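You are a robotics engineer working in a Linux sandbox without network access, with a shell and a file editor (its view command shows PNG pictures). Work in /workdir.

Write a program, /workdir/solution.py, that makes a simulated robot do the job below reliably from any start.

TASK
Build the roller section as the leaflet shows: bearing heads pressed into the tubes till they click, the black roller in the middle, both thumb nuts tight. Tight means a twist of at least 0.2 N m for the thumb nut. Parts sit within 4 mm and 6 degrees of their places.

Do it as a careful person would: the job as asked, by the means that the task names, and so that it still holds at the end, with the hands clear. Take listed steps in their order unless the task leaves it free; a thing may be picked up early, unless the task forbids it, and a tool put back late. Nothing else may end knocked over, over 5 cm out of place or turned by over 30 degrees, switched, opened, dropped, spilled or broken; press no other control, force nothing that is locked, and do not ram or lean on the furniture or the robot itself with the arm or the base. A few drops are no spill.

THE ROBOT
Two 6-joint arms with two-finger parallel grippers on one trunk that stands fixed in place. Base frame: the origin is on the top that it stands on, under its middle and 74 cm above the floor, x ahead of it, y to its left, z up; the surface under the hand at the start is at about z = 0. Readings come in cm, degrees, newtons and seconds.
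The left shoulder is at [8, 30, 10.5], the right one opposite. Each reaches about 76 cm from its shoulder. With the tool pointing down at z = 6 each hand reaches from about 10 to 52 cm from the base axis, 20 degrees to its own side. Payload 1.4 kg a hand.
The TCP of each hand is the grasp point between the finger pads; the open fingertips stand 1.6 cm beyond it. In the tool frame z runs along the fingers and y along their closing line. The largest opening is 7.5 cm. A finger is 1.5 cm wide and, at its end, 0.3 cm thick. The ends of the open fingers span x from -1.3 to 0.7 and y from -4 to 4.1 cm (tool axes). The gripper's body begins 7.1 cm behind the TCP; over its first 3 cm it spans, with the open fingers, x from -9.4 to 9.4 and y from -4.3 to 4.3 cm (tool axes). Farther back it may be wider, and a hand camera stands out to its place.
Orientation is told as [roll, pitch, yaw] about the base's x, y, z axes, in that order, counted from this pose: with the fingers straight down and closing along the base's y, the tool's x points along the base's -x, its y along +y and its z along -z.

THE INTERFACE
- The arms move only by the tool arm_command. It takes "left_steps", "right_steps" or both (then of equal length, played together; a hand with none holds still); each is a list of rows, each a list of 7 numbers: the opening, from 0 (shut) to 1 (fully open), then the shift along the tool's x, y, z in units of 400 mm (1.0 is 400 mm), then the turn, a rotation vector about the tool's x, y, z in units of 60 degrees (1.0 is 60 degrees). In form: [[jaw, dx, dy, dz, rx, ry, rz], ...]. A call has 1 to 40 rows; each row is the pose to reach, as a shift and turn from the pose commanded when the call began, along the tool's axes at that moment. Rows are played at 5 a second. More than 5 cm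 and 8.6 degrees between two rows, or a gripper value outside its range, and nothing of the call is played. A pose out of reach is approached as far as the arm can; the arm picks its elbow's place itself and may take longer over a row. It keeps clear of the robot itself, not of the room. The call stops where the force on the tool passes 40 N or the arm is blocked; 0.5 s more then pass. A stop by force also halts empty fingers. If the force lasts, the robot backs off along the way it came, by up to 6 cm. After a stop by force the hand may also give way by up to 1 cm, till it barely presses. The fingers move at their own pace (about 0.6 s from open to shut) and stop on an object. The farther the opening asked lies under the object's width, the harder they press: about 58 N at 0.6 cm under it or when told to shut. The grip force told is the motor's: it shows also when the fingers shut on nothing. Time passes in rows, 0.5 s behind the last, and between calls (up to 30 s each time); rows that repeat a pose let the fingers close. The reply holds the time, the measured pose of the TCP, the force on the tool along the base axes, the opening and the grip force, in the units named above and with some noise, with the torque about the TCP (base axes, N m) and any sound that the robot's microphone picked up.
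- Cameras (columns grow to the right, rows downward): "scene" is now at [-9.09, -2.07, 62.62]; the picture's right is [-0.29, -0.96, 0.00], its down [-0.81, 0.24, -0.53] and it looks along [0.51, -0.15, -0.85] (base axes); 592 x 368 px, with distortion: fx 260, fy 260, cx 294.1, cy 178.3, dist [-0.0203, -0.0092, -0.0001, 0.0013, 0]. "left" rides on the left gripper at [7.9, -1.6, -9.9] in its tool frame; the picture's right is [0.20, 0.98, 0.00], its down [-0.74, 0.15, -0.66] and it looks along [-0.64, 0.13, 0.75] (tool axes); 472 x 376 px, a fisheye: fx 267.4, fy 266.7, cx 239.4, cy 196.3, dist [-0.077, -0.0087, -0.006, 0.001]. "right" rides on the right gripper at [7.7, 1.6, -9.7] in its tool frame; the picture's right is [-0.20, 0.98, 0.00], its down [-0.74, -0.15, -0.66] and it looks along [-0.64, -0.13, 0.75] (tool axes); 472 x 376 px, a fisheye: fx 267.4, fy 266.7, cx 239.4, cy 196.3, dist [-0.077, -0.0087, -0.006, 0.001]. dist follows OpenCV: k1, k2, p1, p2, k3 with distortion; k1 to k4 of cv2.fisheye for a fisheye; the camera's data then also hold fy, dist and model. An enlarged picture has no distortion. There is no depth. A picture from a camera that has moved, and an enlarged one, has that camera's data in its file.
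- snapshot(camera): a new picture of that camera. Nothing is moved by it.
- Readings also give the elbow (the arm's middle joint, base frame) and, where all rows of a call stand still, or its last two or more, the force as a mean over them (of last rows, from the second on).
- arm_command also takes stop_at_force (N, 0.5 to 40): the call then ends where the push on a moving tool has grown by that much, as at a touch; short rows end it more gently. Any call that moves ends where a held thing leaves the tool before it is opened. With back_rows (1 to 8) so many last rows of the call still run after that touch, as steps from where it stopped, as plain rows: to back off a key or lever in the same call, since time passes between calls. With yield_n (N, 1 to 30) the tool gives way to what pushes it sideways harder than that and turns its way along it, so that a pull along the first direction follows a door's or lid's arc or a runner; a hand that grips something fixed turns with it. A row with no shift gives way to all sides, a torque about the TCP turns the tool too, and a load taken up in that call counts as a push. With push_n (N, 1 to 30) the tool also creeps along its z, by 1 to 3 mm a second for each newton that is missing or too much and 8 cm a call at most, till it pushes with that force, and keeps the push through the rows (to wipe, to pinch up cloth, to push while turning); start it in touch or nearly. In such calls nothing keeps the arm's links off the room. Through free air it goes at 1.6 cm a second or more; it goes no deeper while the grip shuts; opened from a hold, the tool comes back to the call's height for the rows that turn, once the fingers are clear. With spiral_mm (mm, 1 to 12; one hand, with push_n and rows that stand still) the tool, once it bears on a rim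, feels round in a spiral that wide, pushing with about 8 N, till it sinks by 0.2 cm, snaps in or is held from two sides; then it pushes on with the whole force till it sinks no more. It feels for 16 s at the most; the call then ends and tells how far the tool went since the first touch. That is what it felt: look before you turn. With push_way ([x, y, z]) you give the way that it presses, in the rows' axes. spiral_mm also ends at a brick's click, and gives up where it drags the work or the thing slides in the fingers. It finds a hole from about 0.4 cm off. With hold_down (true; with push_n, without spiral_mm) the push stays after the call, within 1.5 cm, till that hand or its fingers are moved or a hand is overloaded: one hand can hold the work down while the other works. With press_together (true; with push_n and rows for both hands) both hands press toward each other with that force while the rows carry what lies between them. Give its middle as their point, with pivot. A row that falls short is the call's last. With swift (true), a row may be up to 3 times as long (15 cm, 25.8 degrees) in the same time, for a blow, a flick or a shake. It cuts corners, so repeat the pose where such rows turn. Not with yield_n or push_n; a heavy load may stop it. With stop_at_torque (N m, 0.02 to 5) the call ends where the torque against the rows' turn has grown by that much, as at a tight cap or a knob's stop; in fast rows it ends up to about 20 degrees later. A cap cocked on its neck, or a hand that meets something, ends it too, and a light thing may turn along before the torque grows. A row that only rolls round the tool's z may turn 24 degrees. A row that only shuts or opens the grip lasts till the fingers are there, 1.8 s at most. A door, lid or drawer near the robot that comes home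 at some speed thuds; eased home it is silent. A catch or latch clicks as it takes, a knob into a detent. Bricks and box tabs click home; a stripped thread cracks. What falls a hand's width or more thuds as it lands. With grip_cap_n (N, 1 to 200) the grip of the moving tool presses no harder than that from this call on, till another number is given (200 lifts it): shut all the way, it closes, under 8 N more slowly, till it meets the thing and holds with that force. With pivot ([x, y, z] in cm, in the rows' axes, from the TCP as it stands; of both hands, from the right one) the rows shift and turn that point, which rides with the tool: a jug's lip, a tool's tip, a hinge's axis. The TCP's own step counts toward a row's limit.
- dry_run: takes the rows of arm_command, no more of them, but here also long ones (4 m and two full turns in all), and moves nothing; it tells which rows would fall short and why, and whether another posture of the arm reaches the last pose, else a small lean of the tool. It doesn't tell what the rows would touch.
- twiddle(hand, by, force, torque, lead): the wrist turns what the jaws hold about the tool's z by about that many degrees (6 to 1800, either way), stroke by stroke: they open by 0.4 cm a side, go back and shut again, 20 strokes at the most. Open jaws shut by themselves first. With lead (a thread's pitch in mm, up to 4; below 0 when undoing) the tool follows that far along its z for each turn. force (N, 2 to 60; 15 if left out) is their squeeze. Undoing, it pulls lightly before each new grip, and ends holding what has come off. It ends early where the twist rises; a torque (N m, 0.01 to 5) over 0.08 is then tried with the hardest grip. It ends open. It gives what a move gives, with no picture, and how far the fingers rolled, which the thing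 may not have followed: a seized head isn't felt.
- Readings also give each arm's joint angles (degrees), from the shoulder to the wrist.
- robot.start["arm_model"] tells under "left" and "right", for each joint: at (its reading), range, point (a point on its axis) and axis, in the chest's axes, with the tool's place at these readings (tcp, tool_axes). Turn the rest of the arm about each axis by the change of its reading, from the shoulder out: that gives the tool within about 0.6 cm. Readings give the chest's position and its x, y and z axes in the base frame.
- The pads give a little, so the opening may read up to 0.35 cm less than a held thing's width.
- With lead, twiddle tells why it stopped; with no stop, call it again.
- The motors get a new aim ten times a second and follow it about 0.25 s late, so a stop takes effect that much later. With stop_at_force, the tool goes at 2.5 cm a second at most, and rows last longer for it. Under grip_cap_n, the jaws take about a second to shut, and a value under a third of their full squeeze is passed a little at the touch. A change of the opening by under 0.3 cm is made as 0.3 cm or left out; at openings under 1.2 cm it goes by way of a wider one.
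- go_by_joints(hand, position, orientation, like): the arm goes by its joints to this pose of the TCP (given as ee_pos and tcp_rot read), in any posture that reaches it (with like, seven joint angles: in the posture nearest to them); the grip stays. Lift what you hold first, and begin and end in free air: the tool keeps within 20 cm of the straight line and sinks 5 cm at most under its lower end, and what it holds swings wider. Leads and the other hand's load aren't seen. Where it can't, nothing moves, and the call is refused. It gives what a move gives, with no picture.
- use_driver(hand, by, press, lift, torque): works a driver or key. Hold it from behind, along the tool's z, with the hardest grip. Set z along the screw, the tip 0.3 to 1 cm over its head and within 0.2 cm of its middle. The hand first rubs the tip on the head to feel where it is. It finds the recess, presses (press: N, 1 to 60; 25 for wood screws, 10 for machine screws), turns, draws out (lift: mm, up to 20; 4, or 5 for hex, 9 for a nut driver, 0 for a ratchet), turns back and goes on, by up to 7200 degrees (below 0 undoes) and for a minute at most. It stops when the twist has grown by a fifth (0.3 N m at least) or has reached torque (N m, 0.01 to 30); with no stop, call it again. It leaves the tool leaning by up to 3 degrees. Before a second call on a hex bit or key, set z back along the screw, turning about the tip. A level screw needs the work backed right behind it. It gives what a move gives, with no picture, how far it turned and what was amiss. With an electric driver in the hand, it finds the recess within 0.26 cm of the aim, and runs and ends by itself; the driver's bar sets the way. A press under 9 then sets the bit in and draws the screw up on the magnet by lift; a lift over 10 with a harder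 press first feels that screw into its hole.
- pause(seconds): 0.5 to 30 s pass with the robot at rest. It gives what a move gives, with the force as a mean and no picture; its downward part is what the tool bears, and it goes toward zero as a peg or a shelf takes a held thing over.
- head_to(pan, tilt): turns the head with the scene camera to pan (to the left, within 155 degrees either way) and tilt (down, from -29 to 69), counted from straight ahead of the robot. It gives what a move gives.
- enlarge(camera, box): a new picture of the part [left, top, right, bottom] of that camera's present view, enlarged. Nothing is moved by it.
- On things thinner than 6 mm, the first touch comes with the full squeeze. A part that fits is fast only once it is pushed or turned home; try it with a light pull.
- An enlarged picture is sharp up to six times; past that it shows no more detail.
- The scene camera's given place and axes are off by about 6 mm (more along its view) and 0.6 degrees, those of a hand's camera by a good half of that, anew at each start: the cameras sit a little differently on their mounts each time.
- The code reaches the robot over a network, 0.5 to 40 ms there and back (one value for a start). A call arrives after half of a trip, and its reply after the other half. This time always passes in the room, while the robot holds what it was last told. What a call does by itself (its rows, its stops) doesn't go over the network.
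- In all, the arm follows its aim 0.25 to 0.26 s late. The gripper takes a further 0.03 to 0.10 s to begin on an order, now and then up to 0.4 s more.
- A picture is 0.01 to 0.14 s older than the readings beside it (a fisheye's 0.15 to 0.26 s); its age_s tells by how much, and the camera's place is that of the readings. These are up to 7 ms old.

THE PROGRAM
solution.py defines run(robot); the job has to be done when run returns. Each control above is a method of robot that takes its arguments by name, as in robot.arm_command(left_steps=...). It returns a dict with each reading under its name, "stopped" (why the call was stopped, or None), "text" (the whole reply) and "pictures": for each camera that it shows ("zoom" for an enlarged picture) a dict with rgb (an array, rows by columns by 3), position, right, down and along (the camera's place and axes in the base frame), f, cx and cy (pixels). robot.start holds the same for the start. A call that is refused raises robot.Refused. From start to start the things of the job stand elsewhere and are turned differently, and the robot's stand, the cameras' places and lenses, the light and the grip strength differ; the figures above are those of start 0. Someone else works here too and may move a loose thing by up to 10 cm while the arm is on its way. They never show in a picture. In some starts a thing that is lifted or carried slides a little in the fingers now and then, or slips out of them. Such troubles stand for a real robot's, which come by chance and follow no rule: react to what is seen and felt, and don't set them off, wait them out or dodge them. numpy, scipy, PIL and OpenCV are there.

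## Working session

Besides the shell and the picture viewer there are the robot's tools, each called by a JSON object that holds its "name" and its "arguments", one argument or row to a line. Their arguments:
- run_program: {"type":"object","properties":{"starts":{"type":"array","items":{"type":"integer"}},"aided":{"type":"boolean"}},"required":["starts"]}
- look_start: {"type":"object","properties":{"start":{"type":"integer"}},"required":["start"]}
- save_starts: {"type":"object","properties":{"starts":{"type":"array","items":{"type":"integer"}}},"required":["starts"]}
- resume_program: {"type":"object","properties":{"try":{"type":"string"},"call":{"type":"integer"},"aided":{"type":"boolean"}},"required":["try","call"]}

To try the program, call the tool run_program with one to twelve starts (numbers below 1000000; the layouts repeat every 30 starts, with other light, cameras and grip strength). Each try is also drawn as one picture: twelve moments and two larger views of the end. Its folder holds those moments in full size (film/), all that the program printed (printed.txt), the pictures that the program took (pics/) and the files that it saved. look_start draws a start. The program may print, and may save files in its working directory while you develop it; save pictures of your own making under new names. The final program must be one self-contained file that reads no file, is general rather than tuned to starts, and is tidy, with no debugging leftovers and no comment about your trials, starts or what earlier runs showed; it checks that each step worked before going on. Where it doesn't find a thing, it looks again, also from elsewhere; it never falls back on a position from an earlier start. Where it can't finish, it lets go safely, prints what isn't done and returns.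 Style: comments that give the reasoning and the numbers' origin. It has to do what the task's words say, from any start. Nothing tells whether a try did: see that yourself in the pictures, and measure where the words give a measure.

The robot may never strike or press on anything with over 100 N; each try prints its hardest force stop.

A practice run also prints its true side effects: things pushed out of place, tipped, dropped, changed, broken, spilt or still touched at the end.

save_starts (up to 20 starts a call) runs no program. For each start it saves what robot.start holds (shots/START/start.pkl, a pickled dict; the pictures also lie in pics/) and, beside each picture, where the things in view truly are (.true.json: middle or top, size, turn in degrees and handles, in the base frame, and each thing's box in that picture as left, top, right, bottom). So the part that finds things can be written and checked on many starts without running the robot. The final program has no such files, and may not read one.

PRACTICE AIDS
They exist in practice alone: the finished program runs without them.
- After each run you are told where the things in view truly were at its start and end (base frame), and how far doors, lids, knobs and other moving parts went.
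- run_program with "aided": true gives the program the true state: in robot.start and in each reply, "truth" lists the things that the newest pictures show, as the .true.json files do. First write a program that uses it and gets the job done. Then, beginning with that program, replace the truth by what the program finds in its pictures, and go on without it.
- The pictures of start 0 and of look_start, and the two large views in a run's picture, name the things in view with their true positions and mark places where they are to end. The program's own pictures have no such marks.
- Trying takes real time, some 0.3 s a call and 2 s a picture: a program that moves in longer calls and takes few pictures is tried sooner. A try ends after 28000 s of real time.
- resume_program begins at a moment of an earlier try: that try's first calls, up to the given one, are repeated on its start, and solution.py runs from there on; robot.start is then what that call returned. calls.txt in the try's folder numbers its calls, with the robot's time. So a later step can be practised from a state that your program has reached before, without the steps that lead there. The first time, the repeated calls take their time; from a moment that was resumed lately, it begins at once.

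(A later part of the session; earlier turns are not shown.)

```bash
cd /workdir; cat src/p6*.py
```

```text
# ---------------------------------------------------------------- driving an arm

# Each joint acts as a spring toward its aim; the force readings give the stiffness (N m per radian).
STIFFNESS = np.array([80, 80, 80, 10, 10, 10])
# How far a joint comes to rest behind its aim, unloaded and per N m that it bears, and how much that scatters.
FRICTION, LOAD_FRICTION = np.array([[.35, .1, .45, .45, .55, .6], [0, .27, .12, .5, .7, 0]]) * DEG
SCATTER = .13 * DEG
# How far a link trails its motor, and how far it sags per N m.
PLAY, SAG = np.array([[.17, .03, .01, .04, .06, .06], [0, .08, 0, .45, .55, 0]]) * DEG
HAND_WEIGHT, HAND_MIDDLE = 10, (-4.4, 0, -10)
# What is unknown about an arm, as standard deviations: the joints' zeros, the foot's place and tilt, and the
# camera's place and turn on its mount.
ARM_DOUBT = np.r_[np.array([.7, .7, .6, 3.5, 2, 3.5]) * DEG, 1.4, .6, .5, np.array([.3, 1.1, .01]) * DEG,
                  .35, .35, .7, np.full(3, .3 * DEG)]
JOINT_SETS = (np.arange(64)[:, None] >> np.arange(6)) % 2


class Cloud:
    """Balls as an obstacle."""

    def __init__(self, balls):
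        self.balls = balls

    def bounds(self):
        return (self.balls[:, :3] - self.balls[:, 3:]).min(0), (self.balls[:, :3] + self.balls[:, 3:]).max(0)

    def distance(self, points):
        return (cdist(points, self.balls[:, :3]) - self.balls[:, 3]).min(1)


class Arm:
    """One arm, driven by its true joint angles: its errors, friction and load are allowed for here."""

    def __init__(self, cell, hand):
        self.cell, self.hand = cell, hand
        self.side = 1 if hand == 'left' else -1
        self.read = Chain(cell.reply, hand)
        self.lens = Lens(cell.reply['pictures'][hand])
        self.set_errors(0 * ARM_DOUBT)
        self.motors = self.aim = self.read.backward(Chain.tool_reading(cell.reply, hand))
        self.aim_sure = False
        self.way = np.zeros(6)          # the side of its play on which each motor stands, -1 to 1
        self.trim = np.zeros(6)         # the part of the load that is not accounted for, as an angle
        self.opening = OPEN
        self.calibrated = False
        self.busy = False               # holding something for the other hand to work on
        self.held, self.held_width, self.grip = None, 0, np.eye(4)

    def set_errors(self, errors):
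        self.errors, self.true = errors, copy.copy(self.read)
        self.true.foot = nudged(self.read.foot, errors[6:12])
        self.true.mount = self.read.mount @ pose(errors[12:15], errors[15:])
        self.true.limits = self.read.limits + errors[:6, None]

    def sense(self):
        motors = self.read.backward(Chain.tool_reading(self.cell.reply, self.hand))
        self.motors, self.way = motors, np.clip(self.way + (motors - self.motors) / PLAY, -1, 1)
        if self.held:
            self.held.T = self.tool() @ self.grip

    def load(self, q):
        """Joint torques that bear what the hand holds."""
        if self.held is None:
            return 0 * q
        return self.true.torques(q, carry(self.grip, self.held.shape.middle[None])[0], self.held.kind.weight * Z)

    def burden(self, q):
        """Joint torques that bear the hand with its load; the robot itself allows for the hand alone."""
        return self.true.torques(q, HAND_MIDDLE, HAND_WEIGHT * Z) + self.load(q)

    def bend(self, q, way):
        """True joint angles less read ones."""
        return self.errors[:6] - way * PLAY - SAG * self.burden(q)

    def q(self):
        return self.motors + self.bend(self.motors + self.errors[:6], self.way)

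    def tool(self):
        return self.true.forward(self.q())

    def camera(self):
        return self.tool() @ self.true.mount

    def width(self):
        return self.cell.reply[self.hand + '_grip_width']

    def has_lost(self):
        return self.width() < self.held_width - .5

    def balls(self):
        return self.true.balls(self.q(), self.width())

    def friction(self, q):
        return FRICTION + LOAD_FRICTION * np.abs(self.burden(q))

    def aims(self, path, force, point=0 * Z):
        """The aims under which the arm follows a finely sampled path, and the joints' ways along it.

        On the way, a point of the tool frame is to exert a force.
        """
        ways = [self.way]
        for step in np.diff(path, axis=0):
            ways.append(np.clip(ways[-1] + step / (.06 * DEG), -1, 1))
        ways = np.array(ways)
        pull = ways * self.friction(path) + self.trim + (self.load(path) + self.true.torques(path, point, force)) / STIFFNESS
        return path - self.bend(path, ways) + pull, ways

    def within_limits(self, aims):
        return np.clip(aims, *(self.read.limits + (.3 * DEG, -.3 * DEG)).T)

    def command(self, aims, swift=False):
        """Play one row for each aim; returns why the arm stopped early, if it did."""
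        aims = self.within_limits(aims)
        for part in np.split(aims, range(40, len(aims), 40)):
            steps = inverse(self.read.forward(self.aim)) @ self.read.forward(part)
            rows = np.c_[np.full(len(part), self.opening / OPEN), steps[:, :3, 3] / 40, rotvec(steps[:, :3, :3]) / (60 * DEG)]
            reply = self.cell.call('arm_command', swift=swift, **{self.hand + '_steps': rows.tolist()})
            self.aim = part[-1]
            stop = reply['stopped'] or ('fell short' if 'as far as the arm can' in reply['text'] else None)
            if stop:
                self.cell.recover_aims()
                return stop
        return None

    def recover_aim(self, reply):
        """Estimate the aim from readings at rest: the force read is the joints' pull toward their aims."""
        force = reply.get(self.hand + '_mean force', reply[self.hand + '_contact_force'])
        pull = self.read.torques(self.motors, 0 * Z, np.array(force), np.array(reply[self.hand + '_moment']))
        self.aim, self.aim_sure = self.motors - pull / STIFFNESS, False

    def renew_aim(self):
        """Make the aim exactly known again, by the one call that takes an absolute pose. Only in free air."""
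        aim = self.within_limits(self.aim)
        T = self.read.forward(aim)
        like = np.insert((aim * self.read.signs + STRETCHED) / DEG, 2, 0)
        turn = Rotation.from_matrix(T[:3, :3] * (-1, 1, -1)).as_euler('xyz', degrees=True)
        try:
            self.cell.call('go_by_joints', hand=self.hand, position=T[:3, 3].tolist(), orientation=turn.tolist(),
                           like=like.tolist())
            self.aim, self.aim_sure = aim, True
        except Setback:
            pass        # the estimate serves till the next chance

    def drive(self, aims, pace=1.):
        """Go through aims, easing in and out; pace 1 is 4.5 cm or 8 degrees a row."""
        aims = refined(np.vstack([self.aim, aims]))
        steps = gap(*(self.read.forward(part) for part in (aims[1:], aims[:-1])))
        effort = np.r_[0, np.cumsum(np.maximum(norm(steps[:, :3]) / 4.5, norm(steps[:, 3:]) / (8 * DEG)) + 1e-9)]
        count = int(np.ceil(effort[-1] / pace + 1.3))
        speeds = np.minimum(np.minimum(np.arange(1, count + 1) * .5, np.arange(count, 0, -1) * .37), 1)
        marks = np.r_[np.cumsum(speeds) / speeds.sum(), 1] * effort[-1]
        stop = self.command(np.stack([np.interp(marks, effort, column) for column in aims.T], 1), swift=pace > 1)
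        if stop:
            raise Setback(f'the {self.hand} arm stopped: {stop}')

    def follow(self, path, pace=1., force=0 * Z):
        """Go through true joint angles."""
        aims, ways = self.aims(refined(path), force)
        self.drive(aims, pace)
        self.way = np.where(np.abs(path - path[-1]).max(0) > 2 * DEG, ways[-1], self.way)
        self.sense()

    def line(self, goal, start=None):
        """True joint angles along the straight line to a tool pose."""
        start = self.tool() if start is None else start
        step = gap(goal, start)
        count = int(max(norm(step[:3]) / .5, norm(step[3:]) / (2 * DEG))) + 2
        return self.true.backward(nudged(start, np.outer(np.linspace(0, 1, count), step)))

    def slide(self, goal, pace=.3):
        path = self.line(goal)
        if self.true.slack(path).min() < -DEG:
            raise Setback(f'the {self.hand} arm does not reach')
        self.follow(path, pace)

    def draw_off(self, by, pace=.2):
        """Shift the hand straight, as far of the way as the arm reaches."""
        path = self.line(shifted(self.tool(), by))
        path = path[np.logical_and.accumulate(self.true.slack(path) > -DEG)]
        if len(path) > 1:
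            self.follow(path, pace)

    def settle(self, goal, points=np.zeros((1, 3)), within=.07, tries=6, upright=.4):
        """Bring some points of the tool frame to where the goal has them; returns the miss in cm.

        Each joint that moves adds its scatter, so as few as serve are moved. The others' aims are put in the
        middle of their friction, where they stay still. Height counts by the factor `upright`.
        """
        def miss(q):
            T = self.true.forward(q)
            apart = (carry(goal, points) - carry(T, points)) * (1, 1, upright) / np.sqrt(len(points))
            return np.r_[apart.ravel(), 3.5 * gap(goal, T)[3:]]

        urge = np.zeros(6)
        for attempt in range(tries + 1):
            q, before = self.q(), self.motors
            error = miss(q)
            note('   settle', norm(error), gap(goal, self.tool())[:3])
            if norm(error) < within or attempt == tries or not norm(error) < 4:
                return norm(error)
            effects = -slopes(miss, q) * JOINT_SETS[1:, None]
            steps = np.linalg.solve(np.swapaxes(effects, 1, 2) @ effects + np.eye(6), (error @ effects)[..., None])
            left = ((error - (effects @ steps)[..., 0]) ** 2).sum(1) + .6 * SCATTER ** 2 * (effects ** 2).sum((1, 2))
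            step = steps[left.argmin(), :, 0]
            way = np.sign(step)
            urge = np.where(urge * way > 0, urge, 0)
            step += np.abs(way) * (way - self.way) * PLAY
            pull = way * self.friction(q) + self.load(q) / STIFFNESS
            aim = before + step + pull + self.trim + urge - way * SCATTER
            stop = self.command(np.array([aim, aim]))
            if stop:
                raise Setback(f'the {self.hand} arm stopped: {stop}')
            moved = way * (self.motors - before) > .08 * DEG
            self.trim += moved * .4 * (aim - self.motors - pull - self.trim)
            urge = np.where(moved, urge / 2, urge + way * .17 * DEG)

    def jaws(self, opening):
        self.opening = float(np.clip(opening, 0, OPEN))
        self.command(np.array([self.aim] * 2))

    def relax(self):
        """Stop pushing, so that the hand stays where it is when its fingers open."""
        self.trim = 0 * self.trim
        self.drive(self.motors[None], .5)

    def push(self, force, point=0 * Z):
        """Aim so that a point of the tool frame exerts a force where it is; returns why the arm stopped, if it did."""
        aim = self.aims(self.q()[None], force, point)[0][0]
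        return self.command(self.aim + np.outer((.35, .7, 1, 1), aim - self.aim))

    def room(self, q, obstacles, width=None, held=None, grip=None, far=3., top=True):
        """For each posture, the least distance from the arm and what it carries to the obstacles and the top."""
        if not len(q):
            return np.zeros(0)
        balls = self.true.balls(q, self.width() if width is None else width)[:, :-3]    # the shoulder stays put
        foot = self.true.foot[:3, 3]
        hand = balls[:, :len(self.true.hand_balls(0))]
        balls[:, 2 * len(FINGER):, 3] += .4         # all but the fingers is known less well
        if held is not None:
            skin = carry(self.true.forward(q) @ grip, held.skin[::1 + len(held.skin) // 150])
            load = np.dstack([skin, np.full(skin.shape[:2], .1)])
            balls, hand = np.hstack([balls, load]), np.hstack([hand, load])
        room = np.full(len(q), float(far))
        if top:
            own = carry(self.true.frames(q)[1], np.outer((-6, 0, 6, 12, 18), Z))      # its own foot and upper arm
            own[:, 0] = foot + 3 * Z
            to_own = norm(hand[:, ::3, None, :3] - own[:, None]) - hand[:, ::3, None, 3] - 5.5
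            room = np.min([room, (balls[..., 2] - balls[..., 3]).min(1), to_own.min((1, 2))], 0)
        for obstacle in obstacles:
            low, high = obstacle.bounds()
            reach = balls[..., 3:] + far
            rows, columns = np.nonzero(((balls[..., :3] > low - reach) & (balls[..., :3] < high + reach)).all(-1))
            if len(rows):
                np.minimum.at(room, rows, obstacle.distance(balls[rows, columns, :3]) - balls[rows, columns, 3])
        return room

    def route(self, goal, margin=2.):
        """A path to a posture that keeps a margin, or near its ends as much as they leave.

        Random postures are joined into a road map; only the legs of the shortest way are tested.
        """
        obstacles = self.cell.obstacles(self)
        load = (self.held.shape, self.grip) if self.held else (None, None)

        def room(q):
            return self.room(q, obstacles, None, *load, far=margin + .1)

        nodes = ends = np.array([self.q(), goal])
        tools, allowed = self.true.forward(ends), room(ends) - .25

        def clear(q):
            away = norm(self.true.forward(q)[:, None, :3, 3] - tools[:, :3, 3])
            return room(q) > np.minimum((allowed + .07 * margin * np.maximum(away - 1, 0)).min(1), margin)

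        def passable(a, b):
            fine = refined(nodes[[a, b]], 1.5 * DEG)
            return all(clear(part).all() for part in (fine[3::6], fine) if len(part))

        tested = {}
        for scatter in (.1, .2, .3, .45, .6, .8, 1.1):
            # Detours lift the hand more often than not: the shoulder and elbow turn back.
            noise = RANDOM.normal(size=(40, 6)) * (.4, .4, .4, .7, .6, .6) + (0, -.4, -.3, 0, 0, 0)
            vias = ends[0] + RANDOM.beta(.3, .3, (40, 1)) * (ends[1] - ends[0]) + scatter * noise
            lifted = self.true.backward(shifted(tools, 30 * scatter * Z))
            vias = np.clip(np.vstack([vias, lifted[np.isfinite(lifted).all(1)]]), *(self.true.limits + (5 * DEG, -5 * DEG)).T)
            nodes = np.vstack([nodes, vias[clear(vias)]])
            costs = cdist(nodes, nodes) + .05
            for leg, free in tested.items():
                costs[leg] = costs[leg[::-1]] = costs[leg] if free else np.inf
            for _ in range(40):
                before, stops = dijkstra(costs, indices=1, return_predecessors=True)[1], [0]
                while before[stops[-1]] >= 0:
                    stops.append(before[stops[-1]])
                if stops[-1] != 1:
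                    break
                for leg in zip(stops, stops[1:]):
                    if leg not in tested:
                        tested[leg] = passable(*leg)
                    if not tested[leg]:
                        costs[leg] = costs[leg[::-1]] = np.inf
                        break
                else:
                    return nodes[stops]
        if margin < 1:
            raise Setback(f'no free way for the {self.hand} arm')
        return self.route(goal, .6 * margin)

    def travel(self, goal, margin=2.):
        if not self.aim_sure:
            self.renew_aim()
        self.trim = 0 * self.trim
        self.follow(self.route(goal, margin), .7 if self.held else 1.)

    def park(self):
        """Swing out sideways, clear of the scene camera's view; a loaded hand stays over the top."""
        goal = np.array([(10 if self.held else 105) * self.side, 15, -5, 62, 0, 0]) * DEG
        if norm(self.q() - goal) > 10 * DEG:
            self.travel(goal, 3.)


def refined(path, step=.5 * DEG):
    """A path through joint angles with further points, so that no joint moves more than a step between two."""
    legs = [np.linspace(a, b, int(np.abs(b - a).max() / step) + 2)[1:] for a, b in zip(path, path[1:])]
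    return np.vstack([path[:1], *legs])
```

```bash
cd /workdir; cat src/p7*.py
```

```text
# ---------------------------------------------------------------- the work place

FLAT_DOUBT = spread(.8, (.7, .7, 2))
# What a survey looks for, large and telling things first: the ways each may lie, a match's doubt, and the floor.
SOUGHT = {BLOCK: ([pose()], spread((.7, .7, .1), .3), BOARD_TOP),
          **{shape: (KINDS[shape].ways, KINDS[shape].doubt, BOARD_TOP / 2)
             for shape in (*BLACK[::-1], *STEEL[::-1], GUIDE, HEAD, NUT)},
          BOARD: (attitudes((0,), 1, rolls=range(0, 180, 3)), FLAT_DOUBT, 0)}
LOOKOUTS = [(x, y, 0) for x in (38, 20) for y in (25, -35, -5, 45, -55)]


def blocks(*boxes):
    return Thing(Shape([box(*ranges) for ranges in boxes], pitch=9), pose())


class Cell:
    """The robot, its calibration and what it knows of the things before it."""

    def __init__(self, robot):
        self.robot, self.reply = robot, robot.start
        self.left, self.right = self.arms = [Arm(self, hand) for hand in ('left', 'right')]
        self.frame, self.things, self.decoys = None, [], []
        self.missing = [BLOCK, BLACK[0]] + 2 * [STEEL[0], GUIDE, NUT, BOARD] + 6 * [HEAD]
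        self.fixtures = [Thing(Shape([rod(4.5, (0, 60))], pitch=9), pose())]      # the camera's mast
        self.fixtures += [Thing(Shape([box((-4, 4), (-10.5, 10.5), (0, .8))], pitch=9), arm.read.foot)
                          for arm in self.arms]
        # Till the top has been seen, all of it counts as full, and its far side as walled off.
        self.leaflet = blocks(((52, 70), (-60, 60), (0, 30)))
        self.clutter, self.bare = [blocks(((15, 56), (-60, 60), (0, 7)))], np.zeros((0, 4))
        self.scene, self.scene_lens = None, None
        self.moved, self.heard, self.setbacks = False, '', 0

    def call(self, name, **arguments):
        try:
            reply = getattr(self.robot, name)(**arguments)
        except self.robot.Refused as refusal:
            raise Setback(f'{name} was refused: {refusal}') from refusal
        self.heard += reply.get('heard') or ''
        if 'left_ee_pos' in reply:
            self.reply, self.moved = reply, name != 'pause'
            for arm in self.arms:
                arm.sense()
        return reply

    def recover_aims(self):
        """A stop of one arm sets the aims of both anew."""
        reply = self.call('pause', seconds=.6)
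        for arm in self.arms:
            arm.recover_aim(reply)

    def other(self, arm):
        return self.right if arm is self.left else self.left

    def holder(self, thing):
        return next((arm for arm in self.arms if arm.held is thing), None)

    def all_of(self, *shapes):
        return [thing for thing in self.things if thing.shape in shapes]

    def surroundings(self, *but):
        return [thing for thing in self.things + self.fixtures + self.clutter + [self.leaflet] if thing not in but]

    def body(self, arm):
        return [Cloud(part) for part in np.split(arm.balls(), [2 * len(FINGER), len(arm.true.hand_balls(0))])]

    def obstacles(self, arm, *but):
        return self.surroundings(arm.held, *but) + self.body(self.other(arm))

    def balls(self):
        return np.vstack([arm.balls() for arm in self.arms])

    def travel(self, arm, q, margin=2.):
        """Go to a posture; the other arm, unless it is at work, first makes way if it is near."""
        other = self.other(arm)
        if not other.busy and arm.room(q[None], self.body(other), far=12, top=False)[0] < 10:
            other.park()
        arm.travel(q, margin)

    # Pictures.

    def look(self, arm, box=None):
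        """A view by the hand's camera, enlarged if a box is given."""
        if self.moved:
            self.call('pause', seconds=.5)      # a picture is up to 0.26 s old, and the arm 0.25 s late
        if box is None:
            picture = self.call('snapshot', camera=arm.hand)['pictures'][arm.hand]
        else:
            picture = self.call('enlarge', camera=arm.hand, box=[int(c) for c in box])['pictures']['zoom']
        return View(picture, arm.camera(), self.balls())

    def close_up(self, arm, points, margin=1.3):
        """A view of some points by the hand's camera, enlarged as far as they allow."""
        local = carry(inverse(arm.camera()), points)
        pixels = arm.lens.pixels(local)
        pixels = pixels[arm.lens.covers(pixels)]
        if not len(pixels):
            return self.look(arm)
        half = (pixels.max(0) - pixels.min(0)) / 2 + margin * arm.lens.focal / norm(local).mean()
        half = np.maximum(half, max(half.max() * .6, 35))
        corners = np.clip((pixels.max(0) + pixels.min(0)) / 2 + np.outer((-1, 1), half), 0, arm.lens.size)
        return self.look(arm, None if half.max() > 150 else corners.ravel())

    def survey(self):
        """The whole top, four times enlarged, with both arms out of the way."""
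        if self.scene is None:
            self.call('head_to', pan=0, tilt=55)
            picture = self.call('snapshot', camera='scene')['pictures']['scene']
            self.scene, self.scene_lens = camera_pose(picture), Lens(picture)
        for arm in sorted(self.arms, key=lambda arm: -arm.tool()[2, 3]):
            arm.park()
        corners = np.array([(x, y, z) for x in (14, 52) for y in (-60, 48) for z in (0, 6)])
        pixels = self.scene_lens.pixels(carry(inverse(self.scene), corners))
        left, top = (pixels.min(0) + pixels.max(0)) / 2 - (2 * 142, 88)
        tiles = [self.call('enlarge', camera='scene', box=[u, v, u + 146, v + 92])['pictures']['zoom']
                 for u in range(int(np.clip(left, 0, 20)), 450, 142) for v in (int(top), int(top) + 88)]
        return View(stitched(tiles), self.scene, self.balls())

    def vantages(self, arm, points, distances, slant, share=1.):
        """Postures in which the hand's camera shows a share of some points, at most `slant` off the vertical."""
        low, high = (arm.true.limits + (8 * DEG, -8 * DEG)).T
        q = RANDOM.uniform(np.maximum(low, np.array([-90, -20, -60, -70, -60, -110]) * DEG),
                           np.minimum(high, np.array([90, 70, 70, 110, 60, 110]) * DEG), (100000, 6))
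        eyes = arm.true.forward(q) @ arm.true.mount
        toward = eyes[:, :3, 3] - points.mean(0)
        keep = (norm(toward) > distances[0]) & (norm(toward) < distances[1]) & (angle(toward, Z) < slant)
        local = carry(inverse(eyes[keep]), points)
        pixels = arm.lens.pixels(local)
        # The hand fills the picture's lower part.
        q = q[keep][(arm.lens.covers(pixels) & (local[..., 2] > 5) & (pixels[..., 1] < 225)).mean(1) >= share][:400]
        return q[arm.room(q, self.surroundings(arm.held), far=5) > 4]

    # Keeping track of things.

    def sight(self, view, thing, cov):
        """A thing's pose in a view. Where it matches poorly near its known pose, a wider range is tried too."""
        others = [other for other in self.things if other is not thing]
        sight = fit(view, thing.shape, thing.T, cov, others)
        for wider, penalty in ((1, 0), (9, .07), (9, .07)):
            if sight.edges < .9:
                rival = fit(view, thing.shape, thing.T, wider * cov, others)
                sight = rival if rival.score - penalty > sight.score else sight
        note('  sight', thing.name, sight.edges, sight.colour, sight.count,
             gap(sight.T, thing.T)[:3], angle(sight.T[:3, 2], thing.T[:3, 2]) / DEG, true_error(thing, sight.T))
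        return sight

    def drift(self, view, thing):
        """How far across the line of sight a survey has a thing from its known pose; infinite if it is not there.

        The frame and the boards stand on the top, which tells their distance; so their poses are corrected.
        """
        flat = thing is self.frame or thing.shape is BOARD
        sight = self.sight(view, thing, spread(.3, 1 if thing.shape.size > 10 else 4))
        if sight.edges < .55 if flat else sight.score < SURE - .1:      # the long edges alone make up half
            return np.inf
        ends = np.array([thing.shape.low, thing.shape.high]) if flat else thing.shape.ends
        drift = norm(view.project(sight.T, ends) - view.project(thing.T, ends)).max() / view.scale(thing.T)
        if flat and drift > .2:
            thing.T = laid_flat(sight.T, view.T[:3, 3])
        return drift

    def lose(self, thing):
        self.things.remove(thing)
        self.missing.append(thing.shape)

    def take_stock(self):
        """See in a survey whether all is where it is thought to be, and look for what is not."""
        view, first = self.survey(), self.frame is None
        if first or np.isinf(self.drift(view, self.frame)):
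            self.find_frame(view)
        if first:
            leaning = [spin(Z, yaw * DEG) @ spin(Y, LEAFLET_LEAN * DEG) for yaw in range(-15, 16, 2)]
            for foot in find(view, LEAFLET_FOOT, leaning, 1, self.things, spread((1, 1, .15), (.3, .5, 2)), 0):
                self.leaflet = Thing(LEAFLET, foot.T) if foot.score > SURE - .2 else self.leaflet
        for thing in list(self.things):
            in_view = not self.holder(thing) and view.shows(thing.T, thing.shape.skin, []).mean() > .7
            if thing is not self.frame and in_view and self.drift(view, thing) > (9 if thing.shape is BOARD else .8):
                self.lose(thing)
        found = self.find_missing(view, SOUGHT)
        if first:
            level(view, [self.frame] + self.all_of(BOARD), self.things + [self.leaflet])
            self.scene = view.T
        for thing in [self.frame] + self.all_of(BOARD):
            thing.T = laid_flat(thing.T, view.T[:3, 3])
        for thing in found:
            if thing.kind:
                set_down(thing, view.T[:3, 3], self.all_of(BOARD))
            if thing.shape in STEEL + BLACK:
                self.note_cradle(thing)
        if not any(arm.held for arm in self.arms):      # a loaded hand hides some of the top
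            self.map_top(view)

    def note_cradle(self, tube):
        """A tube that lies level on a board has not rolled off, so it lies in a cradle."""
        for board in self.all_of(BOARD):
            T = inverse(board.T) @ tube.T
            if (abs(T[2, 2]) < .1 and (np.abs(T[:3, 3] - (BOARD_TOP + TUBE_RADIUS) * Z) < (*BOARD.high[:2], .5)).all()
                    and all(norm(T[:3, 3] - cradle[:3, 3]) > 4 for cradle in board.cradles)):
                board.cradles.append(T)

    def find_frame(self, view):
        """Its x axis is to point away from the left arm; once it holds parts, they tell its ends apart."""
        shape = self.frame.shape if self.frame else FRAME
        found = find(view, shape, attitudes((0,), 1, rolls=range(0, 180 if shape is FRAME else 360, 3)), 1, [], FLAT_DOUBT, FEET)
        if not found or found[0].score < SURE - .1:
            raise Setback('the frame is not in sight')
        if shape is FRAME and found[0].T[:3, 0] @ (1, -.3, 0) < 0:
            found[0].T = found[0].T @ spin(Z, np.pi)
        self.things = found + [thing for thing in self.things if thing is not self.frame]
        self.frame = found[0]
        note('frame', self.frame.score, self.frame.T[:3, 3], self.frame.T[:3, 0])

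    def find_missing(self, view, shapes, least=SURE):
        """Search a view for the missing things of some shapes; returns those found."""
        found = []
        for shape in shapes:
            if shape in self.missing:
                ways, doubt, floor = SOUGHT[shape]
                decoys = [decoy for decoy in self.decoys if decoy.shape is shape]
                known = self.things + decoys + [self.leaflet] * (self.leaflet.shape is LEAFLET)
                for thing in find(view, shape, ways, self.missing.count(shape), known, doubt, floor):
                    note('found', thing.name, thing.score, thing.middle(), true_error(thing) if thing.kind else '')
                    if thing.score > least:
                        self.missing.remove(shape)
                        self.things.append(thing)
                        found.append(thing)
        return found

    def look_around(self, shape, places):
        """Search for a missing part from above, with a hand's camera, at one place after the other."""
        for place in np.array(places, float):
            arm = min(self.arms, key=lambda arm: norm(place - arm.true.foot[:3, 3]) + 25 * bool(arm.held))
            patch = place + 9 * circle(8)
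            postures = self.vantages(arm, patch, (24, 34), 40 * DEG)
            if len(postures):
                self.travel(arm, postures[norm(postures - arm.q()).argmin()])
                view, found = self.close_up(arm, patch, 4), None
                for thing in self.find_missing(view, [shape]):
                    set_down(thing, view.T[:3, 3], self.all_of(BOARD))
                    found = thing
                if found:
                    return found
        return None

    def map_top(self, view):
        """Note where the top is bare, and fill what is neither bare nor known with balls, as low heaps."""
        points = np.dstack([GRID, 0 * GRID[..., 0]])[::2, ::2]
        pixels = view.project(pose(), points)
        bare = view.sample(view.colours['top'], pixels) & view.lens.covers(pixels)
        heaped = ~bare & (points[..., 0] > 12)
        heaped[heaped] = view.shows(pose(), points[heaped], self.things + [self.leaflet], near=True)
        room, height = (2 * GRID_STEP * cv2.distanceTransform(np.uint8(mask), cv2.DIST_L2, 5)
                        for mask in (cv2.medianBlur(np.uint8(bare), 3), heaped))
        self.bare = np.dstack([points, room])[::4, ::4].reshape(-1, 4)
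        heaps = np.dstack([points, np.minimum(height - .5, 6)])[::3, ::3].reshape(-1, 4)
        kept = np.zeros((1, 4))
        for ball in heaps[np.argsort(-heaps[:, 3])][:np.sum(heaps[:, 3] > 1)]:
            if (norm(kept[:, :3] - ball[:3]) - .7 * kept[:, 3]).min() > 0:
                kept = np.vstack([kept, ball])
        self.clutter = [Cloud(kept[side]) for side in (kept[:, 1] > 0, kept[:, 1] <= 0) if side.any()]

    # Calibration.

    def calibrate(self, arm, count=8):
        """Find an arm's errors from pictures that its camera takes of the frame, whose pose is known."""
        frame, records, doubt = self.frame, [], np.diag(ARM_DOUBT ** 2)

        def misplaced(errors, motors, way, seen):
            arm.set_errors(errors)
            q = motors + arm.bend(motors + errors[:6], way)
            return gap(arm.true.forward(q) @ arm.true.mount @ seen, frame.T)

        def residuals(errors):
            weights, *rest = map(np.array, zip(*records))
            return np.r_[errors / ARM_DOUBT, np.einsum('nij,nj->ni', weights, misplaced(errors, *rest)).ravel()]

        arm.set_errors(0 * ARM_DOUBT)
        for q in self.viewpoints(arm, count):
            arm.travel(q, 3.5)
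            view, errors, motors = self.look(arm), arm.errors, arm.motors
            effect = slopes(lambda e: misplaced(e, motors, arm.way, inverse(view.T) @ frame.T), errors)
            cov = 1.5 * effect @ doubt @ effect.T + spread(.15, .3)
            others = [thing for thing in self.things if thing is not frame]
            sight = max((fit(view, FRAME, frame.T, cov, others) for _ in range(3)), key=lambda sight: sight.score)
            sight = fit(view, FRAME, sight.T, spread(1, 3), others, search=False)
            note('cal', arm.hand, sight.edges, sight.count, gap(sight.T, frame.T))
            if sight.edges > .55:
                # Beyond the fit, the joints' play leaves about 0.04 cm and 0.1 degrees unexplained.
                weight = np.linalg.inv(np.linalg.cholesky(sight.cov + spread(.04, .1)))
                records.append((weight, motors, arm.way, inverse(view.T) @ sight.T))
                solved = least_squares(residuals, errors, loss='soft_l1', x_scale=ARM_DOUBT, max_nfev=12)
                errors, doubt = solved.x, np.linalg.inv(solved.jac.T @ solved.jac)
            arm.set_errors(errors)
        note('errors', arm.hand, errors / np.r_[[DEG] * 6, [1] * 3, [DEG] * 3, [1] * 3, [DEG] * 3], solved.fun[len(errors):].std())
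        if len(records) < count - 2 or solved.fun[len(errors):].std() > 2:
            raise Setback(f'the {arm.hand} camera\'s pictures of the frame do not agree')
        if self.drift(self.survey(), frame) > .25:
            raise Setback('the frame was moved while it was looked at')
        arm.calibrated = True

    def viewpoints(self, arm, count):
        """Postures with the frame in clear view that together tell most about the arm's errors."""
        corners = np.array([(x, y, WALL_TOP) for x in (-FRAME_END, -4, 4, FRAME_END) for y in (-WALL_OUT, WALL_OUT)])
        q = self.vantages(arm, carry(self.frame.T, corners), (18, 36), 58 * DEG, .75)
        if len(q) < count:
            raise Setback(f'the {arm.hand} camera cannot be brought to look at the frame')
        seen = inverse(arm.true.forward(q) @ arm.true.mount) @ self.frame.T

        def misplaced(errors):
            arm.set_errors(errors)
            return gap(arm.true.forward(q + arm.bend(q, 0)) @ arm.true.mount @ seen, self.frame.T)

        errors = arm.errors
        effects = slopes(misplaced, errors) * ARM_DOUBT / np.r_[[.06] * 3, [.15 * DEG] * 3][:, None]
        arm.set_errors(errors)
        known, chosen = np.eye(len(errors)), []
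        for _ in range(count):
            gains = np.linalg.slogdet(known + np.swapaxes(effects, 1, 2) @ effects)[1]
            gains[chosen] = 0
            chosen.append(gains.argmax())
            known += effects[chosen[-1]].T @ effects[chosen[-1]]
        tour = [arm.q()]
        while chosen:
            chosen.sort(key=lambda i: -np.abs(q[i] - tour[-1]).max())
            tour.append(q[chosen.pop()])
        return tour[1:]
```

```bash
cd /workdir; cat src/p8*.py
```

```text
# ---------------------------------------------------------------- picking and placing

STAND_OFF = 5       # a hand stops this far before a grasp, looks, and then comes straight
LEEWAY = 1.2        # the fingers open at least this much wider than a thing
PAD_GIVE = .15      # the opening reads about this much less than a held thing's width
LIFT = STUD_TOP - WALL_TOP + .5     # frees a part even from a stud


def backed(tool, by):
    return tool @ pose(-by * Z)


def strain(q, slack):
    """How awkward postures are: best are joints in mid range and an elbow that is not stretched."""
    cost = (4 * np.maximum(1 - slack / (15 * DEG), 0) + (q[..., 4] / .9) ** 2 + (q[..., 5] / 2.2) ** 2
            + np.maximum(-q[..., 2] / .3 - 1.5, 0))
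    return np.where(slack > 4 * DEG, cost, np.inf)


class Goal:
    """Poses, any of which will do for a thing, and the arms that may bring it there from `lift` above.

    `drawback(arm, q, tools)` is a further cost of doing the work in some postures.
    """

    def __init__(self, poses, arms, lift, drawback=None, in_the_way=(), costs=0):
        self.poses, self.arms, self.lift = poses.reshape(-1, 4, 4), arms, lift
        self.drawback, self.in_the_way = drawback, list(in_the_way)
        self.costs = np.broadcast_to(costs, poses.shape[:-2]).ravel()


class Hands(Cell):
    """Getting things into a hand with a grasp that suits what is to be done, and putting them down."""

    def rate(self, arm, thing, goal, grasps=None):
        """For each grasp, the cost of the best of the goal's poses, and that pose."""
        grasps = grasps or thing.kind.grasps
        tools = goal.poses[:, None] @ grasps.poses
        q = arm.true.backward(tools)
        costs = np.full(q.shape[:2], np.inf)
        rows, columns = np.nonzero(arm.true.slack(q) > 4 * DEG)
        if len(rows):
            tools, q = tools[rows, columns], q[rows, columns]
            back, above = (arm.true.backward(T) for T in (backed(tools, STAND_OFF), shifted(tools, goal.lift * Z)))
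            cost = strain(q, np.min([arm.true.slack(each) for each in (q, back, above)], 0)) + goal.costs[rows]
            cost += goal.drawback(arm, q, tools) if goal.drawback else 0
            best = np.argsort(cost)[:min(3500, np.isfinite(cost).sum())]
            obstacles = self.surroundings(arm.held, thing) + goal.in_the_way
            least_room = max(.1 - .15 * self.setbacks, -.5)     # a finger that brushes something is better than giving up
            for width in set(grasps.widths):
                some, room = best[grasps.widths[columns[best]] == width], 1.2
                for postures, wider in ((q, LEEWAY), (back, LEEWAY), (q, 0)):
                    room = np.minimum(room, arm.room(postures[some], obstacles, width + wider, far=1.2))
                    some, room = some[room > least_room], room[room > least_room]
                costs[rows[some], columns[some]] = cost[some] + 3 * (1.2 - room) ** 2
        return costs.min(0) + grasps.costs, goal.poses[costs.argmin(0)]

    def rate_held(self, arm, goal):
        grasp = Grasps([inverse(arm.grip)], [arm.held_width + PAD_GIVE], [0])
        costs, poses = self.rate(arm, arm.held, goal, grasp)
        return costs[0], poses[0]

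    def lying(self, thing, T=None):
        return Goal((thing.T if T is None else T) @ thing.kind.turns, self.arms, 3)

    def move(self, arm, tool):
        self.travel(arm, arm.true.backward(tool))

    # Looking closely.

    def locate(self, view, thing, cov):
        """Correct a thing's pose by a hand's view, if that shows it; a round thing keeps its turn about its axis."""
        sight = self.sight(view, thing, cov)
        twins = [other for other in self.all_of(thing.shape) if other is not thing]
        if not sight.clear or any(norm(twin.T[:3, 3] - sight.T[:3, 3]) < 1.5 for twin in twins):
            return False
        thing.T = sight.T if thing.shape is GUIDE else nearest_turn(sight.T, thing.T)
        holder = self.holder(thing)
        if holder:
            holder.grip = inverse(holder.tool()) @ thing.T
        return True

    def check_grip(self, arm, view=None):
        """See how a thing sits in the fingers: centred between them, but perhaps slid or turned."""
        thing = arm.held
        if arm.has_lost():
            raise Setback(f'the {thing.name} has left the fingers')
        lever = np.eye(6)
        lever[:3, 3:] = np.cross(np.eye(3), arm.tool()[:3, 3] - thing.T[:3, 3])     # it turns about the pads
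        self.locate(view or self.close_up(arm, thing.skin()), thing,
                    lever @ spread((.5, .15, .5), (2, 8, 2), arm.tool()) @ lever.T)

    def find_again(self, thing):
        """Look from above for a thing that is not where it was; someone may have moved it by 10 cm."""
        self.lose(thing)
        found = self.look_around(thing.shape, [thing.middle()])
        if not found:
            self.decoys.append(thing)
            raise Setback(f'the {thing.name} is not where it was seen')
        self.things[self.things.index(found)], thing.T = thing, found.T

    def in_stock(self, *shapes):
        """The known parts of some shapes; if there are none, all of the top is searched."""
        for shape in shapes:
            if not self.all_of(*shapes) and shape in self.missing:
                for arm in self.arms:
                    self.free(arm)
                self.take_stock()
                if not self.all_of(shape) and not self.look_around(shape, LOOKOUTS):
                    self.decoys = []        # one of them may have been the real thing after all
                    self.find_missing(self.survey(), [shape], SURE - .2)
        if not self.all_of(*shapes):
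            raise Setback(f'no {KINDS[shapes[0]].name} is in sight')
        return self.all_of(*shapes)

    # Single moves.

    def widest(self, arm, tool, width, thing):
        """The widest opening that leaves the fingers room."""
        q, obstacles = arm.true.backward(tool[None]), self.obstacles(arm, thing)
        openings = np.minimum(width + np.array([2.4, 1.8, LEEWAY]), OPEN)
        return openings[np.argmax([arm.room(q, obstacles, opening, far=.6)[0] for opening in openings])]

    def take(self, arm, thing, grasp, width):
        """From the stand-off, close the fingers on a thing."""
        tool = thing.T @ grasp
        arm.opening = self.widest(arm, tool, width, thing)
        arm.slide(backed(tool, 2.8))
        arm.settle(backed(tool, 2.8), within=.25, tries=2)
        arm.slide(tool, .15)
        arm.settle(tool, within=.15, tries=3, upright=1)
        off = (inverse(arm.tool()) @ tool)[1, 3]
        arm.jaws(0)
        note('  took', thing.name, arm.width(), width, gap(arm.tool(), tool)[:3])
        if abs(arm.width() + PAD_GIVE - width) > .4:
            self.let_go(arm, thing, width)
            raise Setback(f'the fingers missed the {thing.name}')
        arm.held, arm.held_width, arm.grip = thing, arm.width(), pose(-off * Y) @ inverse(arm.tool()) @ thing.T

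    def let_go(self, arm, thing, width=None):
        """Open and draw back along the fingers."""
        arm.held = None
        arm.relax()
        arm.jaws(self.widest(arm, arm.tool(), width or arm.held_width + PAD_GIVE, thing))
        arm.draw_off(-STAND_OFF * arm.tool()[:3, 2])

    def pick(self, arm, thing, uses):
        """Pick a thing up with the grasp that is best now and, by the costs `uses`, later.

        If it lies too far from where it was thought to be, the hand stays empty and its pose is corrected.
        """
        costs, poses = self.rate(arm, thing, self.lying(thing))
        best = np.argmin(costs + uses)
        grasp = thing.kind.grasps.only([best])
        thing.T = planned = poses[best]
        note('pick', arm.hand, thing.name, thing.middle(), costs[best], uses[best], grasp.poses[0][:3, 3], grasp.poses[0][:3, 2])
        arm.opening = min(grasp.widths[0] + 3.5, OPEN)
        self.move(arm, backed(planned @ grasp.poses[0], STAND_OFF))
        large = thing.shape.size > 10       # a survey tells the turn of a large thing well, but not where it ends
        if not self.locate(self.close_up(arm, thing.skin()), thing,
                           spread((.7, .7, 1.3), 4, thing.T) if large else spread(.7, 10)):
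            return self.find_again(thing)
        moved = norm(thing.skin() - carry(planned, thing.shape.skin)).max()
        if moved < .5 or moved < 2 and self.rate(arm, thing, Goal(thing.T, [arm], 3), grasp)[0][0] < costs[best] + 2.5:
            self.take(arm, thing, grasp.poses[0], grasp.widths[0])
            arm.draw_off(LIFT * Z, .15)
            self.check_grip(arm)

    def hover(self, arm, goal):
        """Carry what a hand holds to above the goal's best pose, and return that pose."""
        cost, T = self.rate_held(arm, goal)
        if np.isinf(cost):
            raise Setback(f'the {arm.held.name} cannot be set down as it is held')
        note('hover', arm.hand, arm.held.name, cost, T[:3, 3], T[:3, 2], (T @ inverse(arm.grip))[:3, 2])
        self.move(arm, shifted(T, goal.lift * Z) @ inverse(arm.grip))
        return T

    def lower(self, arm, goal):
        """Set what a hand holds down on the top or in a cradle, and keep hold of it."""
        T = self.hover(arm, goal)
        self.check_grip(arm)
        ends = carry(arm.grip, arm.held.shape.ends)
        arm.slide(shifted(T, 1.2 * Z) @ inverse(arm.grip), .15)
        arm.settle(shifted(T, .8 * Z) @ inverse(arm.grip), ends, within=.2, tries=3)
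        arm.slide(shifted(T, -.25 * Z) @ inverse(arm.grip), .1)       # the top's height is known to about that

    def put_down(self, arm, goal):
        self.lower(arm, goal)
        self.let_go(arm, arm.held)

    def plan_meeting(self, giver, taker, uses):
        """The giver's posture, and the taker's grasp and width, for passing a thing over; None if there is none."""
        thing = giver.held
        grasps, turns = thing.kind.grasps, thing.kind.turns
        choices = RANDOM.permutation(np.argwhere(np.tile(np.isfinite(uses), (len(turns), 1))))[:900]
        holds, widths = turns[choices[:, 0]] @ grasps.poses[choices[:, 1]], grasps.widths[choices[:, 1]]
        fist, room = Cloud(giver.true.hand_balls(giver.width() + LEEWAY / 2)), np.ones(len(holds))
        for i, (hold, width) in enumerate(zip(holds, widths)):
            balls = taker.true.hand_balls(width + LEEWAY / 2)
            room[i] = min((fist.distance(carry(giver.grip @ hold, balls[:, :3])) - balls[:, 3]).min(), 1)
        costs = uses[choices[:, 1]] + 4 * (1 - room) ** 2
        keep = np.flatnonzero(room > .25)[np.argsort(costs[room > .25])][:200]
        # The hands meet between the arms, high enough to be clear of all that stands on the top.
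        first = RANDOM.uniform(*(giver.true.limits + (15 * DEG, -15 * DEG)).T, (150000, 6))
        tools = giver.true.forward(first)
        near = (np.abs(tools[:, :3, 3] - (27, 0, 19)) < (10, 10, 4)).all(1) & (tools[:, 2, 2] < .2)
        first, tools = first[near][:500], tools[near][:500]
        second = taker.true.backward(tools[:, None] @ giver.grip @ holds[keep])
        total = strain(first, giver.true.slack(first))[:, None] + strain(second, taker.true.slack(second)) + costs[keep]
        obstacles = self.surroundings(thing)
        for i, j in zip(*np.unravel_index(np.argsort(total, None)[:min(150, np.isfinite(total).sum())], total.shape)):
            mine, theirs = (np.array([q, arm.true.backward(backed(arm.true.forward(q), STAND_OFF))])
                            for arm, q in ((giver, first[i]), (taker, second[i, j])))
            links = Cloud(giver.true.balls(first[i], 0)[2 * len(FINGER):] + (0, 0, 0, 1))
            if (min(giver.true.slack(mine).min(), taker.true.slack(theirs).min()) > 8 * DEG
                    and giver.room(mine, obstacles, None, thing.shape, giver.grip).min() > 2
                    and taker.room(theirs, obstacles + [links], widths[keep[j]]).min() > 1):
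                note('hand over', giver.hand, thing.name, total[i, j], room[keep[j]], first[i] / DEG, second[i, j] / DEG, holds[keep[j]][:3, 3], holds[keep[j]][:3, 2])
                return first[i], holds[keep[j]], widths[keep[j]]
        return None

    def hand_over(self, giver, uses):
        """Pass a thing to the other hand in the air, if that can take it with a grasp of finite `uses`."""
        thing, taker = giver.held, self.other(giver)
        meeting = self.plan_meeting(giver, taker, uses)
        if meeting is None:
            return False
        q, hold, width = meeting
        self.travel(giver, q)
        self.check_grip(giver)
        giver.busy, taker.opening = True, min(width + 3.5, OPEN)
        self.move(taker, backed(thing.T @ hold, STAND_OFF))
        self.locate(self.close_up(taker, thing.skin()), thing, spread(.4, 2))
        self.take(taker, thing, hold, width)
        giver.busy, giver.held = False, None
        taker.push(0 * Z)       # it takes up the weight
        self.let_go(giver, thing)
        self.check_grip(taker)
        return True

    # Choosing the moves.

    def spots(self, room, radii, count):
        """Bare places on the top, best those at the given distances from the left and right arms' feet."""
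        spots = self.bare[self.bare[:, 3] > room, :3]
        for thing in self.things + self.fixtures:
            if not self.holder(thing):
                spots = spots[thing.distance(spots + Z) > room]
        costs = sum((norm(spots - arm.true.foot[:3, 3]) - radius) ** 2 for arm, radius in zip(self.arms, radii))
        chosen = []
        for spot in spots[np.argsort(costs)]:
            if len(chosen) < count and all(norm(spot - other) > 3.5 for other in chosen):
                chosen.append(spot)
        return chosen

    def rests(self, thing, uses=None):
        """Where to put a thing down so that it can be picked up for a use, given by its costs by arm and grasp.

        A rest that does not lead to the use at once counts 25; of these, the most upright is a step toward it.
        """
        others = self.surroundings(thing)

        def vacant(T):
            skin = carry(T, thing.shape.skin)
            return all(other.distance(skin).min() > (-.4 if other in self.all_of(BOARD) else .8) for other in others)

        places = [(resting(thing.shape, way, spot, 0), cost) for spot in self.spots(3.5, (33, 33), 4)
                  for ways, cost in thing.kind.rests for way in ways]
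        places = [(T, cost) for T, cost in places if vacant(T)]
        if thing.shape in STEEL + BLACK:
            for cradle in [board.T @ T for board in self.all_of(BOARD) for T in board.cradles]:
                for flip in FLIPS:
                    places += [(T, 0) for T in cradle @ flip @ pose(np.outer((0, -1.5, 1.5), Z)) if vacant(T)][:1]
        if not places:
            raise Setback(f'there is no place to put the {thing.name}')
        costs = [cost + min([25] + [(self.rate(arm, thing, self.lying(thing, T))[0] + use).min()
                                    for arm, use in (uses or {}).items()]) for T, cost in places]
        return Goal(np.array([T for T, _ in places])[:, None] @ thing.kind.turns, self.arms, 3, costs=np.c_[costs])

    def free(self, arm):
        if arm.held:
            self.put_down(arm, self.rests(arm.held))

    def regrasp(self, holder, uses):
        """Bring a held thing nearer to a use, by way of the other hand or of the top."""
        thing, other = holder.held, self.other(holder)
        rest = self.rests(thing, uses)
        cost = self.rate_held(holder, rest)[0]
        if other in uses and not other.held and cost > uses[other].min() + 12 and self.hand_over(holder, uses[other]):
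            return
        if np.isfinite(cost):
            return self.put_down(holder, rest)
        self.free(other)
        if not self.hand_over(holder, self.rate(other, thing, rest)[0]):
            raise Setback(f'the {thing.name} cannot be turned')

    def fetch(self, thing, goal, pick=True):
        """Get a thing into a hand that can bring it to the goal, and return that arm.

        Without `pick` it is only made to lie so that one grasp serves both ends.
        """
        costs = {arm: self.rate(arm, thing, goal)[0] for arm in goal.arms}
        least = np.min(list(costs.values()))
        if np.isinf(least):
            raise Setback(f'no hand can bring the {thing.name} to its place')
        for limit in least + np.arange(3, 9, .5):       # the longer it takes, the poorer a grasp will do
            uses = {arm: np.where(cost < limit, cost, np.inf) for arm, cost in costs.items()}
            holder = self.holder(thing)
            if holder:
                if holder in uses and self.rate_held(holder, goal)[0] < limit + 1:
                    return holder
                self.regrasp(holder, uses)
                continue
            picks = {arm: self.rate(arm, thing, self.lying(thing))[0] for arm in self.arms}
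            if np.isinf(list(picks.values())).all():
                self.find_again(thing)      # seen from close by it may lie otherwise, or be something else
                raise Setback(f'no hand can get at the {thing.name}')
            if all(np.isinf(picks[arm] + use).all() for arm, use in uses.items()):
                rest = self.rests(thing, uses)
                uses = {arm: np.minimum(self.rate(arm, thing, rest)[0], 40) for arm in self.arms}
            elif not pick:
                return None
            arm = min(uses, key=lambda arm: (picks[arm] + uses[arm]).min())
            if arm.held:
                self.free(arm)
            else:
                self.pick(arm, thing, uses[arm])
        raise Setback(f'the {thing.name} could not be fetched')

    def handiest(self, shape, goal):
        """The loose thing of a shape that is in a hand, or else easiest to bring to a goal."""
        things = self.in_stock(shape)
        uses = {arm: np.minimum(self.rate(arm, things[0], goal)[0], 30) for arm in goal.arms}
        return min(things, key=lambda thing: -1 if self.holder(thing) else min(
            (self.rate(arm, thing, self.lying(thing))[0] + use).min() for arm, use in uses.items()))

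    def withdraw(self):
        """After a setback, take the hands out of whatever they are in, the upper one first."""
        for arm in sorted(self.arms, key=lambda arm: -arm.tool()[2, 3]):
            arm.busy = arm.aim_sure = False
            if arm.held and arm.has_lost():
                self.lose(arm.held)
                arm.held = None
            arm.relax()
            if arm.held:
                arm.draw_off(LIFT * Z)
            elif arm.room(arm.q()[None], self.obstacles(arm))[0] < 2:
                arm.jaws(max(arm.opening, arm.width() + LEEWAY * (arm.opening == 0)))
                arm.draw_off(-STAND_OFF * arm.tool()[:3, 2])
```

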